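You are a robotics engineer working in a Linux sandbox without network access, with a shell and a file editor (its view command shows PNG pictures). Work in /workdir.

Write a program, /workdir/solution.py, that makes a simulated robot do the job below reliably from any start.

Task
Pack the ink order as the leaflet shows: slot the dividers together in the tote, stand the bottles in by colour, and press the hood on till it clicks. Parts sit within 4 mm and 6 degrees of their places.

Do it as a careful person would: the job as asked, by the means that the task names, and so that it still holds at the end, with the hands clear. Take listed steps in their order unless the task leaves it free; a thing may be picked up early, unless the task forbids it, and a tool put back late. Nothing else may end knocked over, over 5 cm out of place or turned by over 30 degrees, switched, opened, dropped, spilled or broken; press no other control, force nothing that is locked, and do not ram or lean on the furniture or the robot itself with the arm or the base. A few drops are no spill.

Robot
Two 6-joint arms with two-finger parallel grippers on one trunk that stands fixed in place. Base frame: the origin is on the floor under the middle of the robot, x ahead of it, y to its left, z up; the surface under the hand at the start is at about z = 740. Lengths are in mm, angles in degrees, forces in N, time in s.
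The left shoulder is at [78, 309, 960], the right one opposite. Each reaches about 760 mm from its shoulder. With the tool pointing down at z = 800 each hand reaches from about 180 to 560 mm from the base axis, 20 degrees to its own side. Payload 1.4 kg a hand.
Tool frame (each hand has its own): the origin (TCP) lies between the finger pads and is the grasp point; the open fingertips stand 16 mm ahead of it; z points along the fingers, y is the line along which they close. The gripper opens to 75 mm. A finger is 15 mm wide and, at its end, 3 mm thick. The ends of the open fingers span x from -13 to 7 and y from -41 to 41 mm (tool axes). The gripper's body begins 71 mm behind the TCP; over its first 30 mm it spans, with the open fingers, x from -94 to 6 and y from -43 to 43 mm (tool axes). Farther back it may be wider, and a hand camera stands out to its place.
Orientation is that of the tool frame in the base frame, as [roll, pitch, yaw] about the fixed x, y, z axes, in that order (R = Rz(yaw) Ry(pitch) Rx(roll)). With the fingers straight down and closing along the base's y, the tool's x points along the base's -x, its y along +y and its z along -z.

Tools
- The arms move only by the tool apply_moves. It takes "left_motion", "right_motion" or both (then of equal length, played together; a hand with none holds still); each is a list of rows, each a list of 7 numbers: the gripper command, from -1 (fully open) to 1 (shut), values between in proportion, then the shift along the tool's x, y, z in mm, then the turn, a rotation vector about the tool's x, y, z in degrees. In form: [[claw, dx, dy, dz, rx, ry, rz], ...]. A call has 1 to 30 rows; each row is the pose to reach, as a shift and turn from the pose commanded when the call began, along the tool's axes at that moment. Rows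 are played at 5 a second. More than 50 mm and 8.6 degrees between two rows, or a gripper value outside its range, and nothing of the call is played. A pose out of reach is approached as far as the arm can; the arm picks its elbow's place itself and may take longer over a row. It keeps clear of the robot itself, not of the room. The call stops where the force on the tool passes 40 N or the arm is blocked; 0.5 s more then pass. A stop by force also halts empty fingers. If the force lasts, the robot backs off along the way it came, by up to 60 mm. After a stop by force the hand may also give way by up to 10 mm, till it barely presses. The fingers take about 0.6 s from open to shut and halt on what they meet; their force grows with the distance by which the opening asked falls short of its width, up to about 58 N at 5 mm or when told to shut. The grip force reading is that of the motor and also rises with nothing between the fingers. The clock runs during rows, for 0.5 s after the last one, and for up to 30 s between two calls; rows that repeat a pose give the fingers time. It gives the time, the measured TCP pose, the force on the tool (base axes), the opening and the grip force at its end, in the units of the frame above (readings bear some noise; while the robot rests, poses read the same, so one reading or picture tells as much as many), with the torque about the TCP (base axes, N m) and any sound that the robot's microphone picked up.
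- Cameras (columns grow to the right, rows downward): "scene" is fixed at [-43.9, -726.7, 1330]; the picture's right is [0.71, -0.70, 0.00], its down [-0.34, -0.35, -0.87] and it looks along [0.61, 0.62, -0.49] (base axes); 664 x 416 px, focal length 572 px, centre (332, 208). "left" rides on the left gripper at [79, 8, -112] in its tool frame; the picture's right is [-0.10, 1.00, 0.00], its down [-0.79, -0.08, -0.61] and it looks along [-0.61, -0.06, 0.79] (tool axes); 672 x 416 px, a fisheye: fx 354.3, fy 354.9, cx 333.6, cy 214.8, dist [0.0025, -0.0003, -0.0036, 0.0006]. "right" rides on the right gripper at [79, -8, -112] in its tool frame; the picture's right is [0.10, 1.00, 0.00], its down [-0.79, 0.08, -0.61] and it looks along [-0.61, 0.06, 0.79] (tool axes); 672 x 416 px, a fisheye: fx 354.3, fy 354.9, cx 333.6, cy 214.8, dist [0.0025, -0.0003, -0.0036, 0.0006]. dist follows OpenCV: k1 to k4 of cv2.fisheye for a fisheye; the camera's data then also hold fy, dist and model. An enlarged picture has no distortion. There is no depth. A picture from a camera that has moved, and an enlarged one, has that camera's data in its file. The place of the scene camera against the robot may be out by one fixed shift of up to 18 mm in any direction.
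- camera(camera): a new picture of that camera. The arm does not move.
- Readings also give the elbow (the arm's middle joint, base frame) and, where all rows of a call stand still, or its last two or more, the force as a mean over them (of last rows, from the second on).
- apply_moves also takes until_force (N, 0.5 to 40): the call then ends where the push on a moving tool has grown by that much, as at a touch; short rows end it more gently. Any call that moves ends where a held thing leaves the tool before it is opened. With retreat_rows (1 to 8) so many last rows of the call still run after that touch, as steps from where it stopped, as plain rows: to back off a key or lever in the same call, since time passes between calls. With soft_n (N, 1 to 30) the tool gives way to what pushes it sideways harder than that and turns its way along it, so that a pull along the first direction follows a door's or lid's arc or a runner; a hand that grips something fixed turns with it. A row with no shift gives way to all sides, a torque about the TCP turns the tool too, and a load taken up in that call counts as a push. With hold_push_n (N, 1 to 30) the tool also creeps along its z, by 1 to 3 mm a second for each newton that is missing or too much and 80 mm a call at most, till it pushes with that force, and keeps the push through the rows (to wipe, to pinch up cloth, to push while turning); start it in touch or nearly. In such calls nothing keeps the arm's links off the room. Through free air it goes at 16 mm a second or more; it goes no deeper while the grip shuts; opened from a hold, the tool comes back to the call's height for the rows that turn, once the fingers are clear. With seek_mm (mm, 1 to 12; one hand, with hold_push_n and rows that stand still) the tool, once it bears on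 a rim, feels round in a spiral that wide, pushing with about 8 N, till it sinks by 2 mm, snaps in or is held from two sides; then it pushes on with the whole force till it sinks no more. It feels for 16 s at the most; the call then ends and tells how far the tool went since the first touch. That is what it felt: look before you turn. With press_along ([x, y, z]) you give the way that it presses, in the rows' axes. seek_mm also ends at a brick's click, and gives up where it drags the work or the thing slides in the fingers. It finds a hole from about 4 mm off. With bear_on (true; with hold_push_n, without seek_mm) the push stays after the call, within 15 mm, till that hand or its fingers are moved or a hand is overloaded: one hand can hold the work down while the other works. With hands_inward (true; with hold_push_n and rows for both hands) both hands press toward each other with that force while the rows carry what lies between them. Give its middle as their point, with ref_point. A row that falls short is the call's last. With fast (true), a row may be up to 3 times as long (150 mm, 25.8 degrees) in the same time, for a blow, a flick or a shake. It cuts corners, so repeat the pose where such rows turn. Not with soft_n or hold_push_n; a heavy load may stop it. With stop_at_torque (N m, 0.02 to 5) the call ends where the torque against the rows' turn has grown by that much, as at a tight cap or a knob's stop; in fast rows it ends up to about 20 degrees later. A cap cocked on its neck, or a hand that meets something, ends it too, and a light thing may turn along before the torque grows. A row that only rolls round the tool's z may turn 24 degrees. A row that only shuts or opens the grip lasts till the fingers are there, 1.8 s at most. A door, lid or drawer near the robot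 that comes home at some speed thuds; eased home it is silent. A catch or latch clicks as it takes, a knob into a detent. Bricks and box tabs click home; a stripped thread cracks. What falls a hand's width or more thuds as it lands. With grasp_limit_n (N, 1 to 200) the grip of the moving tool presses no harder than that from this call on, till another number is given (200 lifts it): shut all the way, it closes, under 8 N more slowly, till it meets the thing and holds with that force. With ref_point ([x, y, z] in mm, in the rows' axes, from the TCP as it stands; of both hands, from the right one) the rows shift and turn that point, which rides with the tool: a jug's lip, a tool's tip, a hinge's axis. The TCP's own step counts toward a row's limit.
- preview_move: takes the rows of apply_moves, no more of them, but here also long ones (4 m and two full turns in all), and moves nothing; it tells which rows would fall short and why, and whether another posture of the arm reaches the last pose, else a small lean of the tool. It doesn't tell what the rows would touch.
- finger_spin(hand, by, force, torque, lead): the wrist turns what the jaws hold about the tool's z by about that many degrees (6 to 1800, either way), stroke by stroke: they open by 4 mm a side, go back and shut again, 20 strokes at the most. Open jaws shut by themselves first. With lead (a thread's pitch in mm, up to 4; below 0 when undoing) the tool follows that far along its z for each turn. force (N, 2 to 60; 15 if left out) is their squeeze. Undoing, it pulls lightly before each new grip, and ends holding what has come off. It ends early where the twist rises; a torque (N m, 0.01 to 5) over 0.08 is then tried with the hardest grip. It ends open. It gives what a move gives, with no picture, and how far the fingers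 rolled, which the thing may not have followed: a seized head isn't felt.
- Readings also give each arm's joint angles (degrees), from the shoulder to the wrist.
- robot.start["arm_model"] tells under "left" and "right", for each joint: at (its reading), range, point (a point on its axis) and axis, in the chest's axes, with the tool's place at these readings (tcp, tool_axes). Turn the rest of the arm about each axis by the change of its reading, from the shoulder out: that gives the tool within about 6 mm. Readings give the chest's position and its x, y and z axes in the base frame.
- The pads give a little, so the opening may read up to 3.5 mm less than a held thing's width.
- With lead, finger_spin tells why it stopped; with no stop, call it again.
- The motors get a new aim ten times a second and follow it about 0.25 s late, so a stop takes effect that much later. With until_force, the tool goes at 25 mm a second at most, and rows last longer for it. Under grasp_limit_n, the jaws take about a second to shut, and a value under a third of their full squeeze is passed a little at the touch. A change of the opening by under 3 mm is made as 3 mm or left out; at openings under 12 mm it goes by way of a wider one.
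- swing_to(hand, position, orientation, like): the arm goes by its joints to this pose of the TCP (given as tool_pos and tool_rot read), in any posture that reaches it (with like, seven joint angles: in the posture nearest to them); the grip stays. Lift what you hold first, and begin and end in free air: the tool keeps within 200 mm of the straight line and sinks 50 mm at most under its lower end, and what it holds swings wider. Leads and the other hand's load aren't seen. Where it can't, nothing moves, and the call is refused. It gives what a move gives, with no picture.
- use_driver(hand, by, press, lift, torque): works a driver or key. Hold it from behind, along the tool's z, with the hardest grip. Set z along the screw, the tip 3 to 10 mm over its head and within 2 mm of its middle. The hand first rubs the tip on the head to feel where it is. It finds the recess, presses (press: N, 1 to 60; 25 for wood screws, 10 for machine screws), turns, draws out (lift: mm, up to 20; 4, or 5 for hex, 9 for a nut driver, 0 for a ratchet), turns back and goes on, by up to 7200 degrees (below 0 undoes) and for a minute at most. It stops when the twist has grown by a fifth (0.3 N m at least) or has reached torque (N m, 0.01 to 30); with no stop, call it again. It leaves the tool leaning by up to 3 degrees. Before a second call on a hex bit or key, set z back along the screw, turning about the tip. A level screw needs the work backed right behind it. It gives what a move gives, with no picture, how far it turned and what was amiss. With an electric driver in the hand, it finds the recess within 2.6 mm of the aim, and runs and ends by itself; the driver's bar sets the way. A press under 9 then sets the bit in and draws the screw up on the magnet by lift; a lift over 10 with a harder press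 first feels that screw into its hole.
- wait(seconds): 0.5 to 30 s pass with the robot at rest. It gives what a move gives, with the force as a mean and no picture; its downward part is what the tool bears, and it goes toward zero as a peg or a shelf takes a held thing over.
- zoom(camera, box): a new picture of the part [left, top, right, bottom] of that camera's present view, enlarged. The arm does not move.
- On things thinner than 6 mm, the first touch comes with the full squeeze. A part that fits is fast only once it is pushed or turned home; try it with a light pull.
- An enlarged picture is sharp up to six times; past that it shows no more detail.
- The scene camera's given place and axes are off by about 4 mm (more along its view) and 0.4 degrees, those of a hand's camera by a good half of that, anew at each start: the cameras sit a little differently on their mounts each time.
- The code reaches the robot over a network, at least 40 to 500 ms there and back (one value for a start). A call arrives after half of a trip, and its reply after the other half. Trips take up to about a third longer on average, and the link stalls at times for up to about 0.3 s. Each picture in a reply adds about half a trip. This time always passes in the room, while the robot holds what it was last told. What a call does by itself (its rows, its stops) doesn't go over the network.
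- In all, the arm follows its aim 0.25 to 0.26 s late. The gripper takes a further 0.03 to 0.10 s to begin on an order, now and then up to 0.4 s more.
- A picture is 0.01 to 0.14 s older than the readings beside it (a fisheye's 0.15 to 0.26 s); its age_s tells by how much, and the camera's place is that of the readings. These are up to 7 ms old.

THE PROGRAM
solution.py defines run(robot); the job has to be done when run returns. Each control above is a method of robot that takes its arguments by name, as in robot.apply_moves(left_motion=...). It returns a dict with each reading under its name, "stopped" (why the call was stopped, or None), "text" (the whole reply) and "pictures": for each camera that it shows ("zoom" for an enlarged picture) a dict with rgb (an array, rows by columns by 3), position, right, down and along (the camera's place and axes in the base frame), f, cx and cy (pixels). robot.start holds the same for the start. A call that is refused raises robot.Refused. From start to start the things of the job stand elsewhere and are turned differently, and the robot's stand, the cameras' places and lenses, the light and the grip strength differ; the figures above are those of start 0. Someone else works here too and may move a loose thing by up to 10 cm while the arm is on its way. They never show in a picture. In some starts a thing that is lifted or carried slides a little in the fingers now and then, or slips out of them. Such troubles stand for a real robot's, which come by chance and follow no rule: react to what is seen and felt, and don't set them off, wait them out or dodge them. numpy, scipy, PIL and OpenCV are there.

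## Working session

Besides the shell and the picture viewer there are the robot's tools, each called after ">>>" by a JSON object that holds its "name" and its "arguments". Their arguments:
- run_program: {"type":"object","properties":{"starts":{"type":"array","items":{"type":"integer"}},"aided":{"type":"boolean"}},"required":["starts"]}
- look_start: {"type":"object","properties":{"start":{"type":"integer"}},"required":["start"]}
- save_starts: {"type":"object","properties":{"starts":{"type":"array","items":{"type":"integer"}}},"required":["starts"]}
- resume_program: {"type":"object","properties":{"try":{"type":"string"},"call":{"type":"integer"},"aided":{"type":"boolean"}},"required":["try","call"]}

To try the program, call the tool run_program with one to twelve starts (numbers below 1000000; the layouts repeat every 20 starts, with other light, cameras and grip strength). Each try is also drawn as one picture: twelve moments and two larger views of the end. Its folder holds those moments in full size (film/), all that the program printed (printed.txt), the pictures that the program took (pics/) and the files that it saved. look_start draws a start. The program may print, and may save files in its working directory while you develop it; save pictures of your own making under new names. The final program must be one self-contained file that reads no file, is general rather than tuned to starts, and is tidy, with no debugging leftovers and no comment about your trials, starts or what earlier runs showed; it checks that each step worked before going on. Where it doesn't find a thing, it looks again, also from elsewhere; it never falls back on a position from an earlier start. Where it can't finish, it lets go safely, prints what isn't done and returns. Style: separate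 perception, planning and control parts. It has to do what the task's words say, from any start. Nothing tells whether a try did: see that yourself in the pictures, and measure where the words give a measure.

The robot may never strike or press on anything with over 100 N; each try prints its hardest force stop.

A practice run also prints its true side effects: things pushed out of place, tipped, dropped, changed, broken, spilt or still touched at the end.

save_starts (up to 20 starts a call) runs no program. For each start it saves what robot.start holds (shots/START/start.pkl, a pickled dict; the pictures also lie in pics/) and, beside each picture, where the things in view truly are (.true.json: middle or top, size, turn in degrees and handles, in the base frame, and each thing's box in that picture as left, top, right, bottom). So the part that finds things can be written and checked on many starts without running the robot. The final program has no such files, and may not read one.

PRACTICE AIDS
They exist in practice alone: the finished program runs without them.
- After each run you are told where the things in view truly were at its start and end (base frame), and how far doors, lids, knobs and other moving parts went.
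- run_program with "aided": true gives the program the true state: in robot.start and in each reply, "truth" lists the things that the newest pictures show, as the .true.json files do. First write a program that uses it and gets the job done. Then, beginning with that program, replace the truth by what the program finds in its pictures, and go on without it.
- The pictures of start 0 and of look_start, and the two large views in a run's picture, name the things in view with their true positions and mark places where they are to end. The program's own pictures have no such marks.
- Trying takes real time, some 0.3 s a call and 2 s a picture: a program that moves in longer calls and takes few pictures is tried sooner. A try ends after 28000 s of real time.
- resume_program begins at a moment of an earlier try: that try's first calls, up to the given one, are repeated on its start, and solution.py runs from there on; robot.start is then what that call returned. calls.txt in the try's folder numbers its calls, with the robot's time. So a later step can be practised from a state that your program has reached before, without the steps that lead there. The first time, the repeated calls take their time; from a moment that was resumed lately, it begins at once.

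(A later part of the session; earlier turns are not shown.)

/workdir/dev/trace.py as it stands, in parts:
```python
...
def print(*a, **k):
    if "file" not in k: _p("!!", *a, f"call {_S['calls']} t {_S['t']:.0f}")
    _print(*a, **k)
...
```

```bash
cd /workdir; cat src/50_planning.py
```

```text
# =============================================================================
# Planning: grasps, clearances and paths.
# =============================================================================

AMPLE = 30.0            # a clearance beyond which more makes no difference
FINGER_CREDIT = 9.0     # the fingers may come this much closer to things than the rest of the hand
RELAY_COST = 45.0       # of setting a bottle down on its way
MISS_COST = 150.0       # of a grasp like one that has failed
BOTTLE_HANDS = {"right": 0, "left": 8}      # the cost of using each hand for a bottle
DIVIDER_OPENING, BOTTLE_OPENING, NARROW_OPENING, WIDE_OPENING, HOOD_OPENING = 18.0, 44.0, 38.0, 58.0, 36.0
TRUNK_FRONT = 200.0     # the tool stays ahead of this
# Changes of the joints that arch a path upward and tuck it in toward the shoulder, the smallest first.
DETOURS = sorted((np.array([0, -arch - tuck, 1.8 * tuck, -0.8 * tuck, 0, 0])
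                  for tuck in (0, 6, 12, 20, 30) for arch in (0, 2, 4, 7, 10, 14)), key=lambda change: -change[1])


def obstacles(scene, *apart):
    """What a hand must keep clear of, as (body, pose) pairs."""
    placed = [(thing.hull, thing.frame) for thing in scene.things if thing not in apart]
    return placed + [(LEAFLET_HULL, scene.tote.frame), (TRUNK_HULL, np.eye(4))]


def partner_body(hand):
    return hand_body(hand.partner.opening, 10), hand.partner.frame


def clearance(frames, points, placed):
    """For each pose, the least distance of the points that ride on it from the table and the bodies."""
    frames = np.asarray(frames)
    cloud = (points @ frames[:, :3, :3].transpose(0, 2, 1) + frames[:, None, :3, 3]).reshape(-1, 3)
    least = np.minimum(cloud[:, 2] - TABLE, AMPLE)
    for body, frame in placed:
        local = apply(inverse(frame), cloud)
        near = np.all((local > body.corners.min(0) - AMPLE) & (local < body.corners.max(0) + AMPLE), 1)
        if near.any():
            least[near] = np.minimum(least[near], body.clearance(local[near]))
    return least.reshape(len(frames), -1).min(1)


def hand_clearance(tools, opening, placed):
    fingers, rest = hand_probes(opening)
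    return np.minimum(clearance(tools, fingers, placed) + FINGER_CREDIT, clearance(tools, rest, placed))


def within_reach(hand, tool, pivot, most=40):
    """The joints for a pose, tipped toward the robot about a pivot if it is out of reach, and that tip."""
    outward = unit((tool[:3, 3] - hand.linkage.points[0]) * [1, 1, 0])
    tips = np.arange(0, most + 0.1, 0.5)
    joints, room = hand.joints_for([turned_about(tool, pivot, tip * np.cross(outward, UP)) for tip in tips])
    first = np.flatnonzero(room >= 1)
    return (joints[first[0]], tips[first[0]]) if len(first) else (None, np.inf)


def straight_path(hand, *goals, pivot=(0, 0, 0), step=10.0):
    """Joints along straight lines of the tool; pivot is in the tool frame."""
    tools = []
    for start, goal in zip((hand.frame, *goals), goals):
        change = offset(start, goal)
        count = int(max(np.linalg.norm(change[:3]), 3 * np.linalg.norm(change[3:])) / step) + 1
        tools += [nudge(start, change * share) for share in np.arange(1, count + 1) / count]
    path = [within_reach(hand, tool, apply(tool, pivot))[0] for tool in tools]
    if any(joints is None for joints in path):
        raise Failure(f"the {hand.side} hand cannot reach there")


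def free_path(scene, hand, goal_joints):
    """Joints from here to the goal, by the least detour that clears the things."""
    start, load = hand.joints, hand.load
    placed = obstacles(scene, load) + [partner_body(hand)]
    change = offset(hand.frame, hand.tool_at(goal_joints))
    count = int(max(np.linalg.norm(change[:3]) / 18, np.linalg.norm(change[3:]) / 3.5,
                    np.abs(goal_joints - start).max() / 4)) + 3
    share = np.linspace(0, 1, count + 1)
    progress = (1 - np.cos(np.pi * share)) / 2
    best = (-np.inf, None)
    direct = start + np.outer(progress, goal_joints - start)
    high = hand.joints_for(pose([400, hand.linkage.points[0, 1], TABLE + 280], tool_rotation(0, 20)))[0]
    upward = [(high - direct) * [0, 1, 1, 1, 1, 0] * part for part in (0.4, 0.7, 1)]
    for detour in DETOURS + upward:
        path = direct + np.minimum(1, 1.3 * np.sin(np.pi * share))[:, None] * detour
        if hand.linkage.room(path).min() < min(hand.linkage.room(direct).min(), 0):
            continue
        tools = np.array([hand.tool_at(joints) for joints in path])
        gaps = np.minimum(hand_clearance(tools, hand.opening, placed), tools[:, 0, 3] - TRUNK_FRONT)
        if load is not None:
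            gaps = np.minimum(gaps, clearance(tools @ load.place, surface_points(load.hull), placed))
        wanted = np.minimum(22, np.minimum(gaps[0] - 2 + 90 * progress, gaps[-1] - 2 + 90 * (1 - progress)))
        shortfall = np.min(gaps - wanted)
        if shortfall >= 0:
            return path[1:]
        if shortfall > best[0]:
            best = (shortfall, path[1:])
    if best[0] < -16:
        raise Failure(f"the {hand.side} hand has no free way")
    return best[1]


def surface_points(body):
    return np.vstack([body.corners, Body.outline(body, None, 15.0)[0]])


@dataclass
class End:
    """Where a thing is taken from or put: the poses that will do, each with its cost."""
    thing: object
    options: list
    top: float              # the hand must also reach the thing with its origin at this height
    others: tuple = ()      # obstacles besides the things


@dataclass
class Transfer:
    """One hand's way of taking a thing from where it is to a goal."""
    cost: float = np.inf
    hand: object = None
    thing: object = None
    source: np.ndarray = None   # the thing's pose, among those that look the same
    grip: np.ndarray = None     # the tool's pose in the thing's frame
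    goal: np.ndarray = None
    opening: float = 0.0

    def poised(self, distance):
        """The tool's pose some way short of its grip on the thing."""
        tool = self.thing.frame @ self.grip
        return shifted(tool, distance * unit(UP - tool[:3, 1] * tool[2, 1]))

    def keep_turn(self, anchor):
        """Of the thing's newly measured pose, keep only where one of its points is."""
        shift = apply(self.thing.frame, anchor) - apply(self.source, anchor)
        self.thing.move_to(shifted(self.source, shift), self.thing.holder)


def alike(frame, yaws, cost=0.0):
    return [(nudge(frame, [0, 0, 0, 0, 0, yaw]), cost) for yaw in yaws]


def rate_end(scene, hand, end, grips, opening):
    """For each grip the cost of the best option, by the room to move and to things, and that option."""
    frames, costs = (np.array(column) for column in zip(*end.options))
    tools = frames[:, None] @ np.array([grip for grip, _ in grips])
    raised = tools.copy()
    raised[..., 2, 3] += end.top - frames[:, None, 2, 3]
    joints, room = hand.joints_for(tools)
    room = np.minimum(room, hand.joints_for(raised)[1])
    gaps = np.zeros_like(room)
    if (room >= 1).any():
        gaps[room >= 1] = hand_clearance(tools[room >= 1], opening, [*obstacles(scene, end.thing), *end.others])
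    misses = sum(np.abs((tools - missed) / [0.25, 0.25, 0.25, 25]).max((2, 3)) < 1 for missed in scene.misses)
    costs = (costs[:, None] + MISS_COST * misses + np.where(gaps < 5, np.inf, 0.35 * np.maximum(24 - gaps, 0) ** 2)
             + 0.15 * np.maximum(22 - room, 0) ** 2
             + 0.04 * np.abs(joints[..., 5]) + 0.1 * np.abs(joints[..., 4] - 90))
    return costs.min(0), frames[costs.argmin(0)]


def plan_transfers(scene, hand_costs, sources, goals, grips, opening):
    """For each source and each goal the cheapest transfer; the grips come with their costs."""
    table = [[Transfer() for _ in goals] for _ in sources]
    for side, hand_cost in hand_costs.items():
        hand = scene.hands[side]
        rated = [[rate_end(scene, hand, end, grips, opening) for end in ends] for ends in (sources, goals)]
        for (i, (taking, taken)), (j, (putting, put)) in itertools.product(*map(enumerate, rated)):
            costs = hand_cost + taking + putting + [cost for _, cost in grips]
            k = costs.argmin()
            if costs[k] < table[i][j].cost:
                table[i][j] = Transfer(costs[k], hand, sources[i].thing, taken[k], grips[k][0], put[k], opening)
    return table


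def cheapest(*rows):
    return min(itertools.chain(*rows), key=lambda transfer: transfer.cost, default=Transfer())


def plan_route(scene, sources, stops, goals, hold, *relay_holds):
    """A bottle's transfer to a goal, or first to a stop on the table if that is better.

    A hold is a list of grips and the opening for them.
    """
    transfers = partial(plan_transfers, scene, BOTTLE_HANDS)
    direct = cheapest(*transfers(sources, goals, *hold))
    if direct.cost < RELAY_COST + 40:
        return direct
    onward = [cheapest(row).cost + RELAY_COST for row in transfers(stops, goals, *hold)]
    return cheapest([direct], *([replace(first, cost=first.cost + rest) for first, rest in zip(row, onward)]
                                for way in (hold, *relay_holds) for row in transfers(sources, stops, *way)))


def free_spots(scene, radius, *apart):
    """Places on the table with nothing within a radius."""
    spots = np.array([(x, y, TABLE) for x in range(360, 561, 50) for y in range(-476, 477, 56)], float)
    gaps = [body.clearance(apply(inverse(frame), spots + 10 * UP)) for body, frame in obstacles(scene, *apart)]
    return spots[np.min(gaps, 0) > radius]


def plan_set_down(scene, hand):
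    """A pose on the table for what a hand holds."""
    load = hand.load
    spots = free_spots(scene, np.linalg.norm(load.hull.corners[:, :2], axis=1).max() + 25, load)
    frames = [lying(spot + BOTTLE_RADIUS * UP, heading) @ upright([0, 0, -50], side) for spot in spots
              for heading in range(0, 360, 30) for side in (0, 180)] if load.colour in BOTTLES else []
    options = [(frame, 500) for frame in frames] + [option for spot in spots for option in alike(
        pose(spot), range(0, 360, 15), 0.1 * np.linalg.norm(spot - load.middle))]
    if options:
        costs, goals = rate_end(scene, hand, End(load, options, TABLE + 50), [(inverse(load.place), 0)], hand.opening)
        if np.isfinite(costs[0]):
            return goals[0]
    raise Failure(f"there is no place to set the {load.name} down")


def plan_divider(scene, dividers, seat, length):
    """A divider is gripped on its top edge between the slots, by fingers that lean along it.

    Far away it may be let go once it is in its guides, and go in leaning toward the robot.
    """
    spots = {LONG: {-85: 12, -70: 9, -25: 0, -12: 3, 0: 8, 12: 3, 25: 0}, SHORT: {-60: 11, -50: 9, -3: 0}}[length]
    grips = [(pose([x, 0, DIVIDER_HEIGHT - 10], tool_rotation(0, lean)), cost + 0.5 * abs(lean - 20))
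             for x, cost in spots.items() for lean in np.arange(5, 71, 2.5)]
    endings = [(0, 0, 0), (18, 0, 20), (34, 0, 30)]
    if length == LONG:
        endings += [(42, 0, 36)] + [(45, s * roll, 36 + 5 * roll) for roll in (4, 8, 10, 12) for s in (-1, 1)]
    options = [(frame @ pose([0, 0, height], turn([roll, 0, 0])), cost) for height, roll, cost in endings
               for frame, _ in alike(scene.tote.frame @ seat, (0, 180))]
    goal = End(None, options, TABLE + (TOTE_RIM if length == LONG else DIVIDER_TOP) + 5)
    sources = [End(divider, alike(divider.frame, (0, 180)), divider.frame[2, 3] + 20) for divider in dividers]
    return cheapest(*plan_transfers(scene, {"left": 0, "right": 25}, sources, [goal], grips, DIVIDER_OPENING))


def standing_end(bottle, position, yaws=range(-90, 91, 10)):
    in_tote = position[2] > TABLE + TOTE_FLOOR / 2 and (bottle is None or bottle.holder is not None)
    return End(bottle, alike(pose(position), yaws), TABLE + (DIVIDER_TOP + 10 if in_tote else 20))


def lying_end(bottle, middle, heading, cost=0.0):
    options = [(lying(middle, heading) @ upright(-BOTTLE_HULL.middle, side + roll), cost + 0.01 * roll ** 2)
               for side in (0, 180) for roll in range(-36, 37, 12)]
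    return End(bottle, options, middle[2] + 40)


CAP_GRIPS = [(pose(CAP_CENTRE + 3 * UP, tool_rotation(0, lean)), 0.025 * (lean - 20) ** 2)
             for lean in np.arange(10, 61, 2.5)]
SIDE_GRIPS = [(pose(CAP_CENTRE, tool_rotation(0, lean)) @ pose([0, 0, -7]), 0.1 * abs(lean - 60))
              for lean in (*range(-65, -34, 5), *range(35, 126, 5))]
BODY_GRIPS = [(pose([0, 0, z], tool_rotation(0, lean)) @ pose([0, 0, -6]), 40 + 0.2 * abs(lean - 110) + abs(z - 36))
              for z in (12, 36) for lean in range(70, 156, 7)]


def plan_bottle(scene, bottles, cells):
    """The next move of a standing bottle, toward the cell that is hardest to reach."""
    sources = [standing_end(bottle, bottle.frame[:3, 3]) for bottle in bottles]
    goals = [standing_end(None, apply(scene.tote.frame, cell)) for cell in cells]
    for goal in goals:
        goal.thing = next((bottle for bottle in bottles if bottle.holder is scene.tote), None)
    table = plan_transfers(scene, BOTTLE_HANDS, sources, goals, CAP_GRIPS, BOTTLE_OPENING)
    hardest = np.argmax([cheapest(column).cost for column in zip(*table)])
    stops = [standing_end(None, spot) for spot in free_spots(scene, BOTTLE_RADIUS + 28)]
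    return plan_route(scene, sources, stops, [goals[hardest]], (CAP_GRIPS, BOTTLE_OPENING))


def plan_centring(scene, bottle):
    """A grip on a bottle that stays in its cell."""
    end = standing_end(bottle, bottle.frame[:3, 3])
    return cheapest(*plan_transfers(scene, BOTTLE_HANDS, [end], [end], CAP_GRIPS, BOTTLE_OPENING))


def plan_raising(scene, bottle):
    """A lying bottle is gripped across its cap and stood up, or first laid down where that can be done."""
    heading = np.degrees(np.arctan2(bottle.frame[1, 2], bottle.frame[0, 2]))
    goals = [replace(standing_end(None, spot, range(-180, 180, 15)), thing=bottle)
             for spot in free_spots(scene, BOTTLE_RADIUS + 28, bottle)]
    spots = sorted(free_spots(scene, BOTTLE_HEIGHT / 2 + 25, bottle),
                   key=lambda spot: np.linalg.norm(spot - bottle.middle))
    stops = [lying_end(bottle, spot + BOTTLE_RADIUS * UP, way, 3 * rank)
             for rank, spot in enumerate(spots[:14]) for way in range(-90, 91, 45)]
    return plan_route(scene, [lying_end(bottle, bottle.middle, heading)], stops, goals,
                      (SIDE_GRIPS, NARROW_OPENING), (BODY_GRIPS, WIDE_OPENING))


def plan_clearing(scene, bottle):
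    """Take the nearest standing bottle that can be moved away from one that cannot be got at."""
    def distance(position):
        return np.linalg.norm(position[:2] - apply(bottle.frame, CAP_CENTRE)[:2])

    near = sorted((other for other in scene.bottles() if other.holder is None and other is not bottle
                   and not is_lying(other.frame) and distance(other.middle) < 170), key=lambda b: distance(b.middle))
    goals = [standing_end(None, spot) for spot in free_spots(scene, BOTTLE_RADIUS + 28) if distance(spot) > 190]
    sources = [standing_end(other, other.frame[:3, 3]) for other in near]
    table = plan_transfers(scene, BOTTLE_HANDS, sources, goals, CAP_GRIPS, BOTTLE_OPENING)
    return next((plan for plan in map(cheapest, table) if plan.hand), Transfer())


def plan_hood(scene):
    """The hood is gripped across its handle, by fingers that lean along it."""
    grips = [(pose([x, 0, HOOD_SIZE[2] + 18], tool_rotation(0, lean)), 0.4 * abs(x) + 0.5 * abs(lean - 15))
             for x in (0, -10, -18) for lean in np.arange(5, 76, 2.5)]
    source = End(scene.hood, alike(scene.hood.frame, (0, 180)), scene.hood.frame[2, 3] + 30)
    goal = End(scene.hood, alike(scene.tote.frame @ HOOD_SEAT, (0, 180)), TABLE + TOTE_FLOOR + BOTTLE_HEIGHT + 14)
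    return cheapest(*plan_transfers(scene, {"left": 0, "right": 8}, [source], [goal], grips, HOOD_OPENING))


def plan_press(scene, hands, point, others=()):
    """One of the hands, and its pose with the shut fingertips on a point."""
    grips = [(pose(rotation=tool_rotation(0, lean)) @ pose(-FINGERTIP), abs(lean - 10.0))
             for lean in np.arange(5, 51, 2.5)]
    end = End(None, alike(pose(point + 10 * UP), np.arange(-60, 61, 5)), point[2] + 25, others)
    best = cheapest(*plan_transfers(scene, {hand.side: 0 for hand in hands}, [end], [end], grips, 0))
    if best.hand is None:
        raise Failure("no hand can press there")
    return best.hand, shifted(best.goal @ best.grip, -10 * UP)


@dataclass
class Gate:
    """A level that a point of a thing has to pass on its way in; poses are in the tote's frame."""
    key: list               # that point, in the thing's frame
    goal: np.ndarray        # the thing's pose as it passes
    tolerances: list = ()   # of its shift and turn about the point; the third is for the hovering height
    way: list = ()          # or else the poses by which it feels its way through
    aim: float = -7.0       # the height to go for
    passed: float = -2.0    # the height that counts as through
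    slack: float = 0.0      # and how much higher, where two pushes get no farther


def divider_gates(seat, length, roll):
    """A divider goes in with its front raised and a little ahead, is drawn back to the wall, and is levelled."""
    end = length / 2

    def tipped(along, ahead, level, tip):
        lifted = seat @ pose([ahead + along, 0, level - TOTE_FLOOR], turn([roll, 0, 0]) @ turn([0, -tip, 0]))
        return lifted @ pose([-along, 0, 0])

    if length == LONG:
        first = Gate([-end, 0, 0], tipped(-end, 3, TOTE_RIM, 4), [2, 1.5, 3, 2, 1.3, 0.9])
        stations = [(-4, 3, 3.2), (-3, -7, 0.5) if abs(roll) > 5 else (-3, -12, 1)]
    else:
        first = Gate([0, 0, 0], tipped(0, 4.5, DIVIDER_TOP, 5.5), [2.5, 1.5, 3, 1.5, 2, 1.5])
        stations = [(4, 4, 5), (-4, 2, 4.5), (-3, -14, 2)]
    way = [tipped(end, ahead, TOTE_RIM + level, tip) for ahead, level, tip in stations]
    return [first, Gate([end, 0, 0], tipped(end, 0, TOTE_RIM, 0), way=way)]


def mouth_gate(seat):
    return Gate([0, 0, 0], shifted(seat, DIVIDER_HEIGHT * UP), [1.1, 1.1, 3, 2, 2, 30])


def floor_gate(seat):
    return Gate([0, 0, 0], seat, [1.0, 1.0, 4, 1.2, 1.2, 30], aim=-1.0, passed=3.0, slack=9.0)


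def hood_gates(seat, corner):
    """The hood goes on with one corner lowered and a little outside, is drawn against the tote, and is levelled."""
    outward = np.array([*corner, 0])
    key = outward * [TOTE_OUTSIDE[1], TOTE_OUTSIDE[0], 0]

    def tipped(outside, level, share):
        shift = outside * outward + (level + TOTE_RIM - TOTE_FLANGE) * UP
        return seat @ pose(key + shift, turn(share * np.cross(UP, outward * [4.7, 6.7, 0]))) @ pose(-key)

    stations = [(4.5, -12, 1), (-3.5, -13, 1), (-3, -13.5, 0.35), (-1.5, -14, 0)]
    return [Gate(key, tipped(4.5, 0, 1), [2.5, 2.5, 3, 1.5, 1.5, 1.2]),
            Gate(-key, tipped(0, 0, 0), way=[tipped(*station) for station in stations], passed=-6.0)]


def plan_hood_routes(scene, hand, seat):
    """The hood's gates for the corners that may go first: those on the hand's side, with room to move, are best."""
    rated = []
    for corner in itertools.product((-1, 1), repeat=2):
        gates = hood_gates(seat, corner)
        frames = scene.tote.frame @ np.array([gates[0].goal, *gates[1].way])
        room = hand.joints_for(frames @ inverse(hand.load.place))[1].min()
        rated.append((room - 3 * corner[0] * (room > 3), gates))
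    rated.sort(key=lambda item: -item[0])
    return [gates for rank, (merit, gates) in enumerate(rated[:3]) if merit > 0 or not rank]
```

View /workdir/runs/034_start159/film.png

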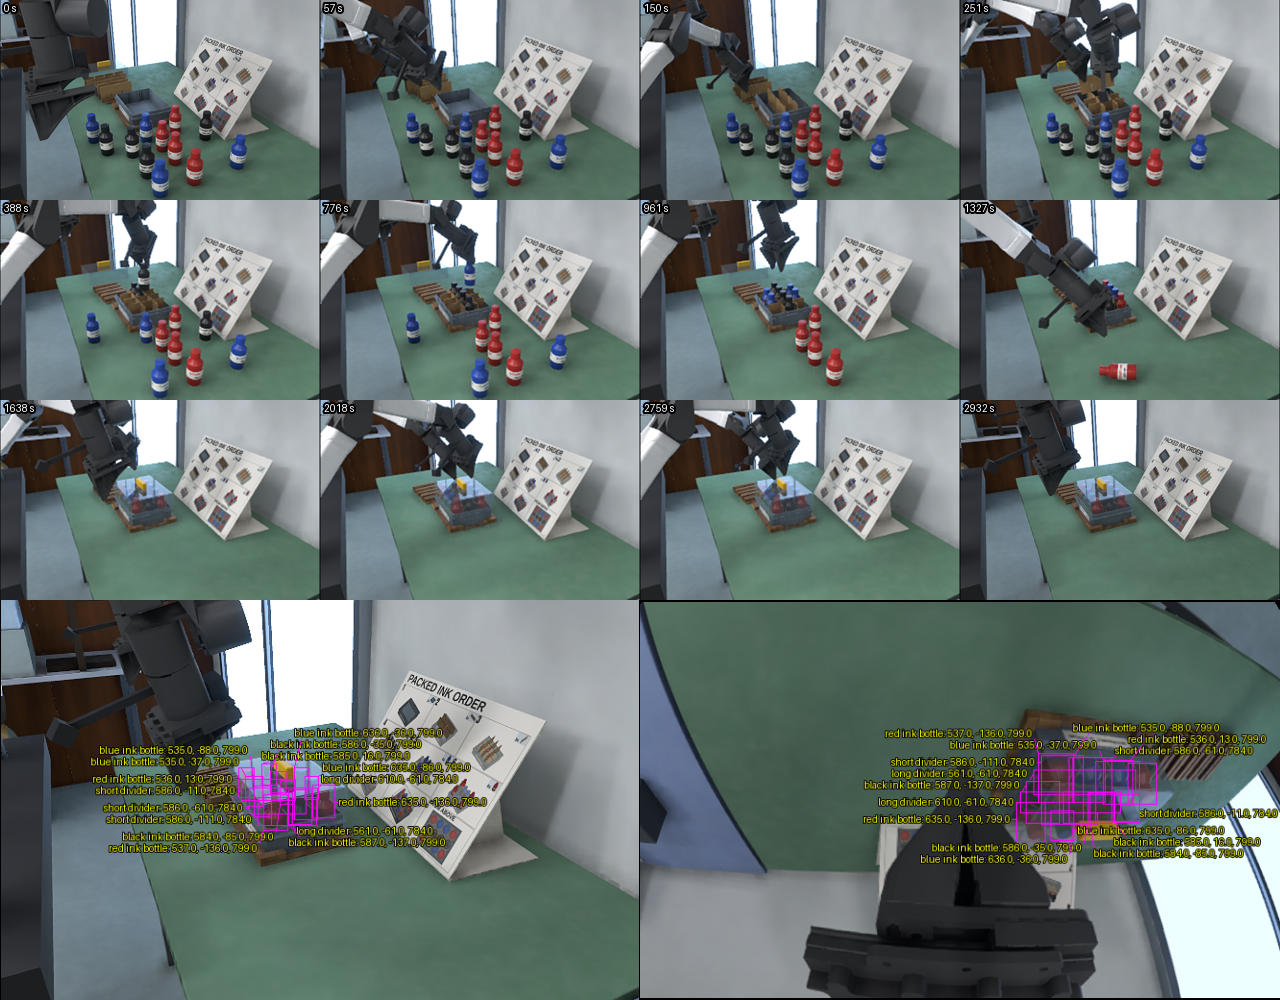

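```bash
cd /workdir; cat > tmp/snapstat.py <<'E'
import re,glob,os
for d in sorted(glob.glob('runs/0[23]*_start*')):
    f=d+'/log.txt'
    if not os.path.exists(f): continue
    L=open(f).read().splitlines()
    idx=[i for i,l in enumerate(L) if l.startswith('== bear_down 22')]
    if not idx: continue
    i=idx[0]
    out=[];lastlag={}
    for l in L[i+1:i+40]:
        if l.startswith('!!') or l.startswith('=='): break
        m=re.match(r'\s+play (\w+) .*lag\[([^\]]*)\].*F\[([^\]]*)\] w\S+ (.*)',l)
        if m: last=m
        m2=re.match(r'\s+push (\d+) tip.*F\[([^\]]*)\]',l)
        if m2 and int(m2.group(1))>0:
            lag=[float(x) for x in last.group(2).split()]
            out.append(f"{last.group(1)[0]}{m2.group(1)}:{float(m2.group(2).split()[2]):.0f}"+('[%.1f %.1f %.1f]'%tuple(lag[1:4]) if int(m2.group(1))>=10 else '')+(' '+last.group(4)[:30] if last.group(4).strip() else ''))
    s=int(d.split('start')[1])
    print(d[5:], 'L%d'%(s%20), len(idx), ' '.join(out[-3:]))
E
python tmp/snapstat.py | tail -90
```

```text
023_start0 L0 1 l6:6 r6:7 l10:10[4.6 1.6 4.6]  heard: snap
023_start13 L13 1 l6:7 r6:6 l10:11[4.4 2.3 6.0]  heard: snap
023_start19 L19 1 r6:7 l10:10[4.1 2.7 6.6] r10:12[4.7 2.4 4.5]  heard: snap
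023_start3 L3 1 l10:12[4.4 2.3 4.5] r10:9[3.8 3.1 0.8] l14:15[5.8 3.2 5.9]  heard: snap
024_start21 L1 1 r6:7 l10:10[3.3 3.5 3.0] r10:12[4.3 2.3 3.9]  heard: snap
024_start22 L2 1 l10:10[3.8 3.1 3.0] r10:11[3.7 3.0 2.3] l14:15[5.6 3.1 4.6]  heard: snap
024_start31 L11 1 r6:7 l10:11[4.2 2.6 5.1] r10:13[4.0 2.3 1.9]  heard: snap
026_start64 L4 1 l10:11[4.0 2.8 3.8] r10:10[4.2 2.5 2.4] l14:15[5.5 3.6 5.1]  heard: snap
026_start65 L5 1 r6:7 l10:10[4.2 2.4 3.2] r10:12[4.1 2.3 2.9]  heard: snap
026_start66 L6 1 l10:10[4.1 2.5 4.1] r10:12[2.6 4.0 1.8] l14:14[5.6 3.2 5.5]  heard: snap
026_start67 L7 1 r10:10[3.6 3.2 2.5] l14:15[5.8 2.7 5.3] r14:15[5.0 3.9 3.3]  heard: snap
026_start68 L8 1 l6:8 r6:7 l10:12[4.2 2.0 3.9]  heard: snap
026_start69 L9 1 l6:7 r6:8 l10:9[4.2 2.3 4.5]  heard: snap
026_start72 L12 1 l10:10[4.2 2.4 4.2] r10:10[4.2 1.7 2.6] l14:16[5.5 3.5 5.3]  heard: snap
026_start75 L15 1 l10:11[4.3 2.2 3.6] r10:10[4.1 2.9 2.3] l14:14[5.5 3.3 4.3]  heard: snap
026_start76 L16 1 r6:7 l10:12[3.8 1.8 4.4] r10:11[4.0 2.6 2.9]  heard: snap
026_start77 L17 1 l6:8 r6:6 l10:14[4.3 2.1 3.1]  heard: snap
027_start61 L1 1 l10:10[3.8 2.9 3.0] r10:11[4.8 1.7 3.7] l14:14[5.3 3.5 4.2]  heard: snap
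027_start62 L2 1 r6:5 l10:9[3.1 3.0 3.2] r10:11[3.8 2.5 2.7]  heard: snap
027_start63 L3 1 r6:8 l10:12[4.2 2.4 4.8] r10:12[4.1 1.8 2.0]  heard: snap
027_start70 L10 1 l6:6 r6:7 l10:11[4.0 2.8 2.7]  heard: snap
027_start71 L11 1 r6:7 l10:10[4.5 2.2 4.6] r10:10[4.1 2.2 2.1]  heard: snap
027_start72 L12 1 l10:10[4.2 2.5 4.1] r10:11[3.4 2.8 1.8] l14:15[5.7 3.2 5.5]  heard: snap
027_start73 L13 1 r6:7 l10:10[4.2 2.8 5.6] r10:11[4.0 2.0 1.2]  heard: snap
027_start74 L14 1 l10:12[3.8 2.3 2.2] r10:11[4.4 2.7 4.1] l14:15[5.1 3.0 3.0]  heard: snap
027_start75 L15 1 r10:10[3.7 3.3 2.3] l14:14[5.2 3.8 3.9] r14:16[5.0 4.1 3.1]  heard: snap
027_start76 L16 1 r6:7 l10:11[3.5 3.0 3.2] r10:10[4.2 2.1 3.1]  heard: snap
027_start78 L18 1 r6:8 l10:10[4.1 2.4 3.4] r10:12[4.0 2.8 2.4]  heard: snap
027_start79 L19 1 l10:11[4.4 3.3 6.3] r10:12[4.6 2.5 4.5] l14:1[6.3 4.5 10.0] stopped in row 6 (left hand): 
028_start80 L0 1 r6:7 l10:10[4.2 2.2 4.5] r10:12[4.2 1.9 3.4]  heard: snap
028_start82 L2 1 l10:11[4.4 1.7 3.4] r10:12[3.9 2.9 2.4] l14:14[5.4 3.2 3.8]  heard: snap
028_start83 L3 1 l10:11[3.7 3.2 3.9] r10:10[3.7 2.8 1.5] l14:15[5.2 4.0 5.4]  heard: snap
028_start84 L4 1 l10:10[4.5 2.0 5.1] r10:12[4.1 2.5 2.4] l14:15[5.6 3.6 5.8]  heard: snap
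028_start86 L6 1 l10:10[4.4 2.4 4.5] r10:11[4.3 2.1 2.2] l14:16[5.9 3.3 5.8]  heard: snap
028_start87 L7 1 l10:12[4.2 2.2 3.4] r10:11[4.2 2.8 2.4] l14:15[5.8 2.7 4.7]  heard: snap
028_start88 L8 1 l10:12[3.8 2.8 3.3] r10:10[4.3 2.5 3.2] l14:15[5.4 3.4 4.5]  heard: snap
028_start89 L9 1 l10:10[4.3 2.6 4.5] r10:11[4.3 1.9 3.3] l14:14[5.6 3.5 5.6]  heard: snap
028_start95 L15 1 r6:7 l10:9[3.5 3.1 2.8] r10:11[4.2 3.1 2.1]  heard: snap
030_start101 L1 1 l10:11[4.5 1.7 3.9] r10:11[3.5 3.2 3.6] l14:15[5.6 3.3 4.4]  heard: snap
030_start103 L3 1 r6:6 l10:10[4.0 2.8 4.3] r10:11[4.1 2.2 2.2]  heard: snap
030_start105 L5 1 l10:10[4.0 2.4 3.5] r10:11[4.2 2.4 2.8] l14:16[5.5 3.0 4.7]  heard: snap
030_start106 L6 1 r10:12[4.2 2.1 2.4] l14:12[4.3 4.5 5.8] r14:15[5.5 2.9 3.0]  heard: snap
030_start108 L8 1 r6:7 l10:12[4.2 2.4 3.5] r10:10[4.0 2.3 3.4]  heard: snap
030_start111 L11 1 l6:6 r6:7 l10:11[4.2 2.7 4.9]  heard: snap
030_start112 L12 1 r6:6 l10:10[3.4 3.2 3.8] r10:13[4.2 2.2 2.3]  heard: snap
030_start113 L13 1 r6:8 l10:9[4.4 2.5 6.0] r10:11[4.0 1.9 1.5]  heard: snap
030_start114 L14 1 l6:7 r6:7 l10:12[3.6 2.4 2.3]  heard: snap
030_start117 L17 1 l10:13[4.5 1.5 3.9] r10:10[4.4 2.2 3.0] l14:15[5.6 2.9 4.2]  heard: snap
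030_start119 L19 1 r6:7 l10:11[4.6 2.6 6.4] r10:12[4.7 1.8 5.2]  heard: snap
032_start120 L0 1 r6:6 l10:11[4.4 2.0 3.6] r10:9[4.2 1.9 3.2]  heard: snap
032_start121 L1 1 l6:7 r6:7 l10:12[4.0 2.2 3.8]  heard: snap
032_start122 L2 1 r6:7 l10:10[4.3 2.2 3.5] r10:12[4.5 1.7 3.1]  heard: snap
032_start123 L3 1 r6:6 l10:10[4.5 1.8 4.7] r10:10[4.3 1.6 2.2]  heard: snap
032_start124 L4 1 l6:7 r6:7 l10:12[4.5 1.4 5.5]  heard: snap
032_start125 L5 1 r6:6 l10:10[4.3 1.8 3.8] r10:10[4.3 2.2 2.9]  heard: snap
032_start126 L6 1 l10:10[4.4 2.4 4.8] r10:11[4.4 1.9 2.1] l14:14[5.8 3.3 6.0]  heard: snap
032_start127 L7 1 l6:7 r6:6 l10:12[4.3 2.1 4.2]  heard: snap
032_start128 L8 1 r6:7 l10:10[4.0 2.5 2.7] r10:12[4.4 1.9 3.9]  heard: snap
032_start129 L9 1 r6:7 l10:10[3.3 2.7 4.9] r10:11[4.2 1.9 3.3]  heard: snap
032_start130 L10 1 r6:8 l10:10[4.0 2.3 3.4] r10:11[3.9 2.8 2.5]  heard: snap
032_start131 L11 1 r6:7 l10:10[4.1 2.0 4.7] r10:10[4.2 1.7 2.3]  heard: snap
033_start132 L12 1 l10:11[4.5 2.2 4.0] r10:10[4.0 2.3 1.6] l14:16[6.0 3.0 5.3]  heard: snap
033_start135 L15 1 l10:12[4.2 2.4 3.7] r10:12[4.4 2.2 2.7] l14:14[5.7 3.0 4.9]  heard: snap
033_start136 L16 1 l10:10[4.3 2.1 3.9] r10:11[4.1 2.2 2.9] l14:14[5.6 2.8 5.1]  heard: snap
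033_start137 L17 1 l6:8 r6:6 l10:12[4.1 2.2 2.9]  heard: snap
033_start138 L18 1 l10:11[4.2 2.4 3.6] r10:11[4.5 2.2 3.5] l14:15[5.8 3.1 4.8]  heard: snap
033_start143 L3 1 r6:6 l10:10[4.2 2.3 4.6] r10:11[4.4 1.8 1.7]  heard: snap
033_start144 L4 1 r6:7 l10:11[4.1 2.5 4.7] r10:10[4.1 2.3 2.6]  heard: snap
033_start150 L10 1 r6:6 l10:9[4.3 1.9 3.9] r10:10[3.7 2.9 1.8]  heard: snap
034_start140 L0 1 l10:11[3.9 2.8 3.3] r10:10[4.4 1.9 3.2] l14:14[5.0 4.1 4.0]  heard: snap
034_start141 L1 1 l10:11[4.3 2.1 3.9] r10:13[4.2 2.7 3.1] l14:14[5.4 3.3 4.6]  heard: snap
034_start145 L5 1 r6:8 l10:11[3.8 2.9 3.2] r10:9[4.0 2.8 2.8]  heard: snap
034_start147 L7 1 r10:10[4.4 2.0 3.0] l14:13[6.2 2.5 4.5] r14:14[5.3 3.5 3.1]  heard: snap
034_start148 L8 1 r6:7 l10:12[4.3 1.9 3.4] r10:12[4.2 2.4 3.1]  heard: snap
034_start153 L13 1 r6:6 l10:10[4.2 2.7 5.5] r10:12[4.2 2.0 1.4]  heard: snap
034_start154 L14 1 l10:11[3.5 2.8 2.4] r10:10[4.7 2.1 4.9] l14:14[4.9 3.5 3.2]  heard: snap
034_start159 L19 19 l10:8[2.6 4.2 6.3] r10:11[4.6 2.4 4.6] l14:0[4.5 5.5 10.0] stopped in row 6 (left hand): 
034_start166 L6 1 r6:7 l10:10[4.0 2.7 4.8] r10:10[4.2 2.0 2.0]  heard: snap
```

```bash
cd /workdir; sed -n 2563,2645p runs/034_start159/log.txt | cut -c1-240; grep -h "stopped" runs/0[23]*/log.txt | sed 's/.*stopped/stopped/' | sed 's/row [0-9]*/row N/' | sort | uniq -c | sort -rn | head
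```

```text
== press_hood call 772 t 1626
    play right c773 t1632 n20 dq[-19.63 11.89 -20.81 43.26 11.13 10.10] lag[1.67 8.02 -7.71 10.58 5.45 1.20] b84 z248.9 F[-1 1 -1] w36.0 
    play left c774 t1638 n26 dq[35.56 40.86 -35.52 -35.55 4.05 9.30] lag[0.25 0.81 -0.06 -0.68 0.15 0.49] b43 z175.5 F[-1 2 0] w0.0 
    play right c775 t1643 n20 dq[26.09 39.54 -40.19 -20.32 7.82 9.47] lag[0.30 7.07 -1.78 5.91 0.10 0.50] b44 z204.7 F[-2 -0 -0] w0.0 
== bear_down 22 call 775 t 1643
    play left c776 t1647 n18 dq[-0.09 0.88 6.98 -7.65 -0.06 0.15] lag[-0.05 1.10 -0.23 0.18 -0.07 0.37] b50 z137.3 F[-0 0 1] w0.0 
    play right c777 t1653 n28 dq[-0.29 2.40 4.01 -5.91 -0.43 0.26] lag[-0.15 5.76 1.18 5.10 -0.66 0.34] b48 z167.9 F[-1 -1 1] w0.0 
    play left c778 t1656 n12 dq[-0.04 0.85 -1.47 2.14 -0.07 0.15] lag[0.07 2.22 1.15 4.80 -0.23 -0.12] b48 z133.0 F[-1 0 5] w0.0 
  push 6 tip[-0.8 78.7 120.1] F[-1.2 0.5 4.8] dq[-0.1 -0.3 1.5 -1.3 -0.1 0.1]
    play right c779 t1661 n19 dq[0.05 0.91 -4.45 10.64 -0.12 -0.04] lag[0.02 6.17 -0.69 6.51 -0.18 0.06] b44 z168.8 F[-1 -1 -1] w0.0 
  push 6 tip[-4.8 -75.7 154.5] F[-1.3 -0.9 -1.4] dq[0.8 -1.2 2.1 -0.9 1.3 -0.2]
    play left c780 t1663 n6 dq[-0.00 0.11 0.20 -0.03 0.02 -0.25] lag[0.08 3.96 2.56 6.51 -0.36 0.12] b48 z130.7 F[1 0 10] w0.0 
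  push 10 tip[-1.7 79.6 117.7] F[0.8 0.3 9.7] dq[-0.1 -0.4 1.1 -0.6 -0.1 -0.1]
    play right c781 t1665 n6 dq[-0.04 1.69 -1.10 2.41 0.03 -0.00] lag[0.06 5.97 1.42 5.74 -0.27 0.08] b43 z156.7 F[-0 -1 1] w0.0 
  push 10 tip[-11.8 -78.5 142.0] F[-0.5 -0.6 1.1] dq[0.8 0.5 1.0 1.5 1.3 -0.2]
    play left c782 t1666 n6 dq[0.05 0.16 -0.13 0.48 -0.04 0.02] lag[0.03 5.67 3.90 8.19 -0.42 0.08] b49 z129.0 F[-1 0 14] w0.0 
  push 14 tip[-3.4 79.7 116.0] F[-0.8 0.5 14.4] dq[-0.0 -0.4 0.9 0.1 -0.2 -0.1]
    play right c783 t1669 n8 dq[-0.08 1.28 1.27 -0.05 -0.08 -0.05] lag[0.14 6.32 3.81 4.66 -0.25 0.15] b44 z138.2 F[-0 1 5] w0.0 
  push 14 tip[-18.7 -81.4 123.2] F[-0.5 0.7 5.1] dq[0.7 1.7 -0.4 4.2 1.2 -0.3]
    play left c784 t1671 n6 dq[-0.03 -0.41 0.31 -2.52 0.10 -0.00] lag[0.04 7.82 4.87 12.91 -0.63 0.05] b49 z136.4 F[1 -2 1] w0.0 stopped in row 6 (left hand): the arm was blocked (hand on something outside); the commanded pose is now the me
  push 18 tip[5.4 75.5 123.8] F[0.7 -1.7 1.0] dq[-0.0 -0.9 1.0 -2.2 -0.1 -0.1]
    play left c785 t1672 n5 dq[0.06 -0.12 0.10 1.02 0.08 0.01] lag[-0.06 -1.21 0.46 -1.60 -0.29 0.03] b49 z134.8 F[1 -1 0] w0.0 
  push 0 tip[1.4 77.2 122.0] F[0.6 -0.6 0.2] dq[0.1 -0.1 0.1 1.0 0.1 0.0]
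    play right c786 t1675 n9 dq[0.58 -4.86 -0.93 -3.10 1.34 -0.27] lag[0.25 6.73 0.43 5.81 -0.14 0.05] b43 z193.0 F[2 0 -1] w0.0 
  push 0 tip[3.8 -72.3 179.2] F[2.3 0.4 -1.2] dq[0.6 -4.9 -0.9 -3.1 1.3 -0.3]
    play left c787 t1677 n6 dq[-0.03 -1.10 -8.58 11.29 -0.08 -0.00] lag[0.02 -1.76 0.01 -1.80 -0.12 0.02] b40 z177.9 F[0 1 -1] w0.0 
    play right c788 t1679 n6 dq[0.65 -6.71 -6.57 4.06 1.32 -0.42] lag[0.18 11.68 -8.85 11.17 -0.12 0.21] b36 z289.3 F[0 0 -1] w0.0 
!! Setback with the hood: the hood did not click. call 788 t 1679
    play left c790 t1685 n25 dq[-35.44 -40.73 37.56 31.34 -3.79 -9.25] lag[-0.20 -0.60 0.37 0.17 -0.16 -0.41] b78 z254.7 F[2 0 0] w0.0 
    play right c791 t1690 n19 dq[-29.40 -18.91 32.18 -2.76 -55.78 -59.51] lag[1.43 8.55 -5.80 11.73 5.98 -2.02] b68 z291.8 F[2 1 1] w0.0 
    look right pic314 f301
      fit tote s0.65 n621 d[0.7 -0.9 -0.5 -0.3 0.0 0.0] 0.9s
      fit rack s0.67 n406 d[1.0 1.9 0.2 0.4 -0.1 -0.3] 0.2s
  hood [-3.9 1.2 -0.2 -0.5 -0.3 -179.9] in hand [1.2 3.9 49.0 0.4 -0.1 90.1]
    play right c793 t1695 n14 dq[22.15 -28.30 36.70 -28.81 34.76 41.54] lag[0.86 8.06 -6.05 12.33 1.63 -0.22] b105 z277.0 F[2 0 2] w0.0 
    look right pic315 f301
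      fit tote s0.63 n655 d[-0.0 0.2 -1.1 -0.0 -0.2 -0.0] 0.8s
      fit rack s0.69 n325 d[-2.2 0.2 1.0 -0.4 0.2 -0.1] 0.2s
  hood [-1.7 1.0 0.8 0.2 -0.3 180.0] in hand [1.0 1.7 50.0 -0.1 -0.3 90.0]
== press_hood call 794 t 1695
    play right c795 t1701 n20 dq[-20.25 11.39 -20.26 43.45 9.73 8.68] lag[2.13 10.30 -8.32 12.02 6.82 1.53] b85 z256.8 F[-1 1 0] w0.0 
    play left c796 t1707 n26 dq[35.50 40.74 -34.89 -35.92 3.75 9.13] lag[0.29 0.86 -0.55 -0.61 0.28 0.49] b43 z169.6 F[-2 1 0] w0.0 
    play right c797 t1712 n20 dq[26.44 39.76 -42.26 -19.18 9.06 9.81] lag[0.40 9.12 -0.46 6.31 0.21 0.67] b42 z227.9 F[-1 -1 0] w0.0 
== bear_down 22 call 797 t 1712
    play left c798 t1716 n16 dq[-0.05 1.04 6.30 -7.53 -0.01 0.12] lag[-0.00 0.90 0.07 0.00 0.06 0.37] b49 z134.2 F[-0 1 0] w0.0 
    play right c800 t1725 n36 dq[-0.11 1.99 5.20 -6.28 -0.31 0.40] lag[-0.15 8.14 1.55 5.75 -0.64 0.38] b47 z188.0 F[-2 -1 0] w0.0 
    play left c801 t1728 n11 dq[-0.01 0.35 -0.68 1.13 -0.13 -0.11] lag[0.01 2.61 1.16 5.13 -0.18 0.12] b48 z132.6 F[-2 1 4] w0.0 
  push 6 tip[0.4 77.6 119.7] F[-1.5 1.3 4.5] dq[0.0 -0.4 1.3 -1.5 -0.1 -0.1]
    play right c802 t1733 n25 dq[-0.01 1.21 -9.26 15.55 -0.07 -0.07] lag[0.05 8.58 -0.77 7.15 -0.16 0.09] b38 z206.2 F[-1 -1 -1] w0.0 
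  push 6 tip[-3.7 -75.1 192.1] F[-0.9 -0.8 -0.8] dq[0.9 -3.0 1.9 -0.7 1.6 -0.2]
    play left c803 t1735 n6 dq[-0.05 0.22 -0.21 0.48 0.09 -0.06] lag[0.04 4.09 2.82 6.53 -0.46 0.08] b48 z130.8 F[0 -1 10] w0.0 
  push 10 tip[-0.6 79.1 117.9] F[0.4 -0.8 9.6] dq[-0.0 -0.2 0.7 -0.5 0.1 -0.1]
    play right c804 t1738 n11 dq[0.07 2.40 -5.69 7.19 0.00 0.01] lag[-0.02 8.56 0.38 6.24 -0.19 0.08] b32 z207.3 F[-3 -0 -1] w0.0 
  push 10 tip[-14.2 -77.9 192.7] F[-3.2 -0.5 -1.2] dq[1.0 -1.4 1.8 1.9 1.6 -0.2]
    play left c805 t1740 n6 dq[-0.05 -0.06 0.50 -0.24 -0.12 -0.05] lag[0.09 5.90 3.68 8.80 -0.44 0.11] b49 z128.7 F[1 -0 15] w0.0 
  push 14 tip[-1.7 79.9 115.8] F[0.6 -0.4 15.2] dq[-0.1 -0.3 0.9 -0.4 -0.0 -0.1]
    play right c806 t1742 n6 dq[0.03 1.52 -0.02 1.90 0.00 -0.03] lag[-0.05 8.57 1.25 6.09 -0.22 0.11] b32 z191.9 F[-2 -1 -0] w0.0 
  push 14 tip[-22.7 -80.5 176.9] F[-1.9 -0.9 -0.3] dq[1.0 0.1 1.8 3.7 1.6 -0.2]
    play left c807 t1744 n6 dq[0.07 -0.44 0.34 -2.11 0.18 0.06] lag[0.02 8.06 4.80 12.85 -0.73 0.03] b49 z135.3 F[-0 -1 0] w0.0 stopped in row 6 (left hand): the arm was blocked (hand on something outside); the commanded pose is now the mea
  push 18 tip[5.0 76.0 122.8] F[-0.3 -0.7 0.5] dq[0.0 -0.8 0.9 -2.0 0.2 -0.1]
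    play left c808 t1746 n5 dq[-0.01 -0.04 -0.09 0.73 -0.08 -0.03] lag[0.03 -0.96 0.49 -1.17 0.00 0.07] b49 z134.7 F[1 -0 -0] w0.0 
  push 0 tip[2.9 77.0 122.1] F[0.8 -0.5 -0.3] dq[-0.0 -0.0 -0.1 0.7 -0.1 -0.0]
    play right c809 t1748 n11 dq[0.80 -7.41 2.95 -4.52 1.57 -0.26] lag[0.18 9.93 -3.71 8.14 -0.12 0.12] b35 z247.7 F[2 0 1] w0.0 
  push 0 tip[-13.2 -74.7 233.8] F[2.3 0.4 0.6] dq[0.8 -7.4 3.0 -4.5 1.6 -0.3]
    play left c810 t1750 n6 dq[-0.04 0.01 -9.75 11.74 0.03 -0.03] lag[0.05 -2.46 0.97 -2.10 -0.10 0.06] b39 z173.4 F[-0 -1 -1] w0.0 
    play right c811 t1752 n6 dq[1.17 -11.85 0.20 -0.76 1.85 -0.37] lag[-0.17 16.28 -16.28 14.87 -0.26 0.20] b35 z353.8 F[2 1 1] w0.0 
!! Setback with the hood: the hood did not click. call 811 t 1752
    play left c813 t1759 n25 dq[-35.30 -41.91 39.09 30.93 -3.71 -9.51] lag[-0.19 -0.52 0.18 0.52 -0.28 -0.13] b78 z253.4 F[1 -0 0] w0.0 
    play right c814 t1763 n19 dq[-30.22 -12.13 32.52 -7.92 -57.00 -59.96] lag[1.50 10.99 -6.51 12.41 6.54 -1.78] b68 z302.6 F[0 -0 -0] w0.0 
    look right pic316 f301
      fit tote s0.67 n549 d[1.3 -0.5 0.2 -0.1 -0.2 -0.1] 0.7s
      fit rack s0.63 n368 d[1.1 -0.1 -0.8 0.3 -0.0 0.2] 0.2s
  hood [-2.8 1.2 -0.1 -0.2 -0.2 -179.8] in hand [1.2 2.8 49.1 0.2 -0.0 90.2]
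    play right c816 t1768 n14 dq[21.91 -27.22 37.02 -29.16 34.64 41.73] lag[0.86 9.07 -6.37 12.77 1.98 -0.07] b105 z277.6 F[0 -0 1] w0.0 
    look right pic317 f301
      fit tote s0.63 n667 d[0.3 -0.3 -0.0 -0.2 -0.3 0.0] 0.8s
      fit rack s0.68 n364 d[-0.1 -1.7 -0.1 -0.5 -0.1 -0.3] 0.2s
  hood [-2.7 2.8 -0.2 0.3 -0.5 179.9] in hand [2.8 2.7 49.0 -0.1 -0.4 89.9]
== press_hood call 817 t 1768
    play right c818 t1774 n20 dq[-20.01 11.68 -20.62 43.80 10.02 8.81] lag[2.06 10.86 -8.32 12.19 7.12 1.52] b84 z257.3 F[-1 1 -1] w0.0 
    play left c819 t1780 n26 dq[35.37 40.95 -35.56 -35.79 3.55 9.64] lag[0.42 0.72 -0.02 -0.37 0.26 0.34] b42 z169.6 F[-2 1 0] w0.0 
    play right c820 t1785 n20 dq[26.56 39.93 -42.46 -19.84 9.50 10.14] lag[0.13 9.49 -0.19 7.10 0.06 0.32] b42 z228.6 F[0 1 2] w0.0 
== bear_down 22 call 820 t 1785
     19 stopped in row N (left hand): the arm was blocked (hand on something outside); the commanded pose is now the measured one
      2 stopped', 'text', 't', 'stops so far', 'pictures']
      1 stopped in row N (right hand): the force on the tool passed its limit at 40 N (the readings are from after the stop); the commanded pose is now the measured one
      1 stopped in row N (right hand): the arm was blocked (hand on something outside); the commanded pose is now the measured one heard: snap
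      1 stopped in row N (right hand): the arm was blocked (hand on something outside); the commanded pose is now the measured one
      1 stopped in row N (left hand): the arm was blocked (hand on something outside); the commanded pose is now the measured one heard: snap
```

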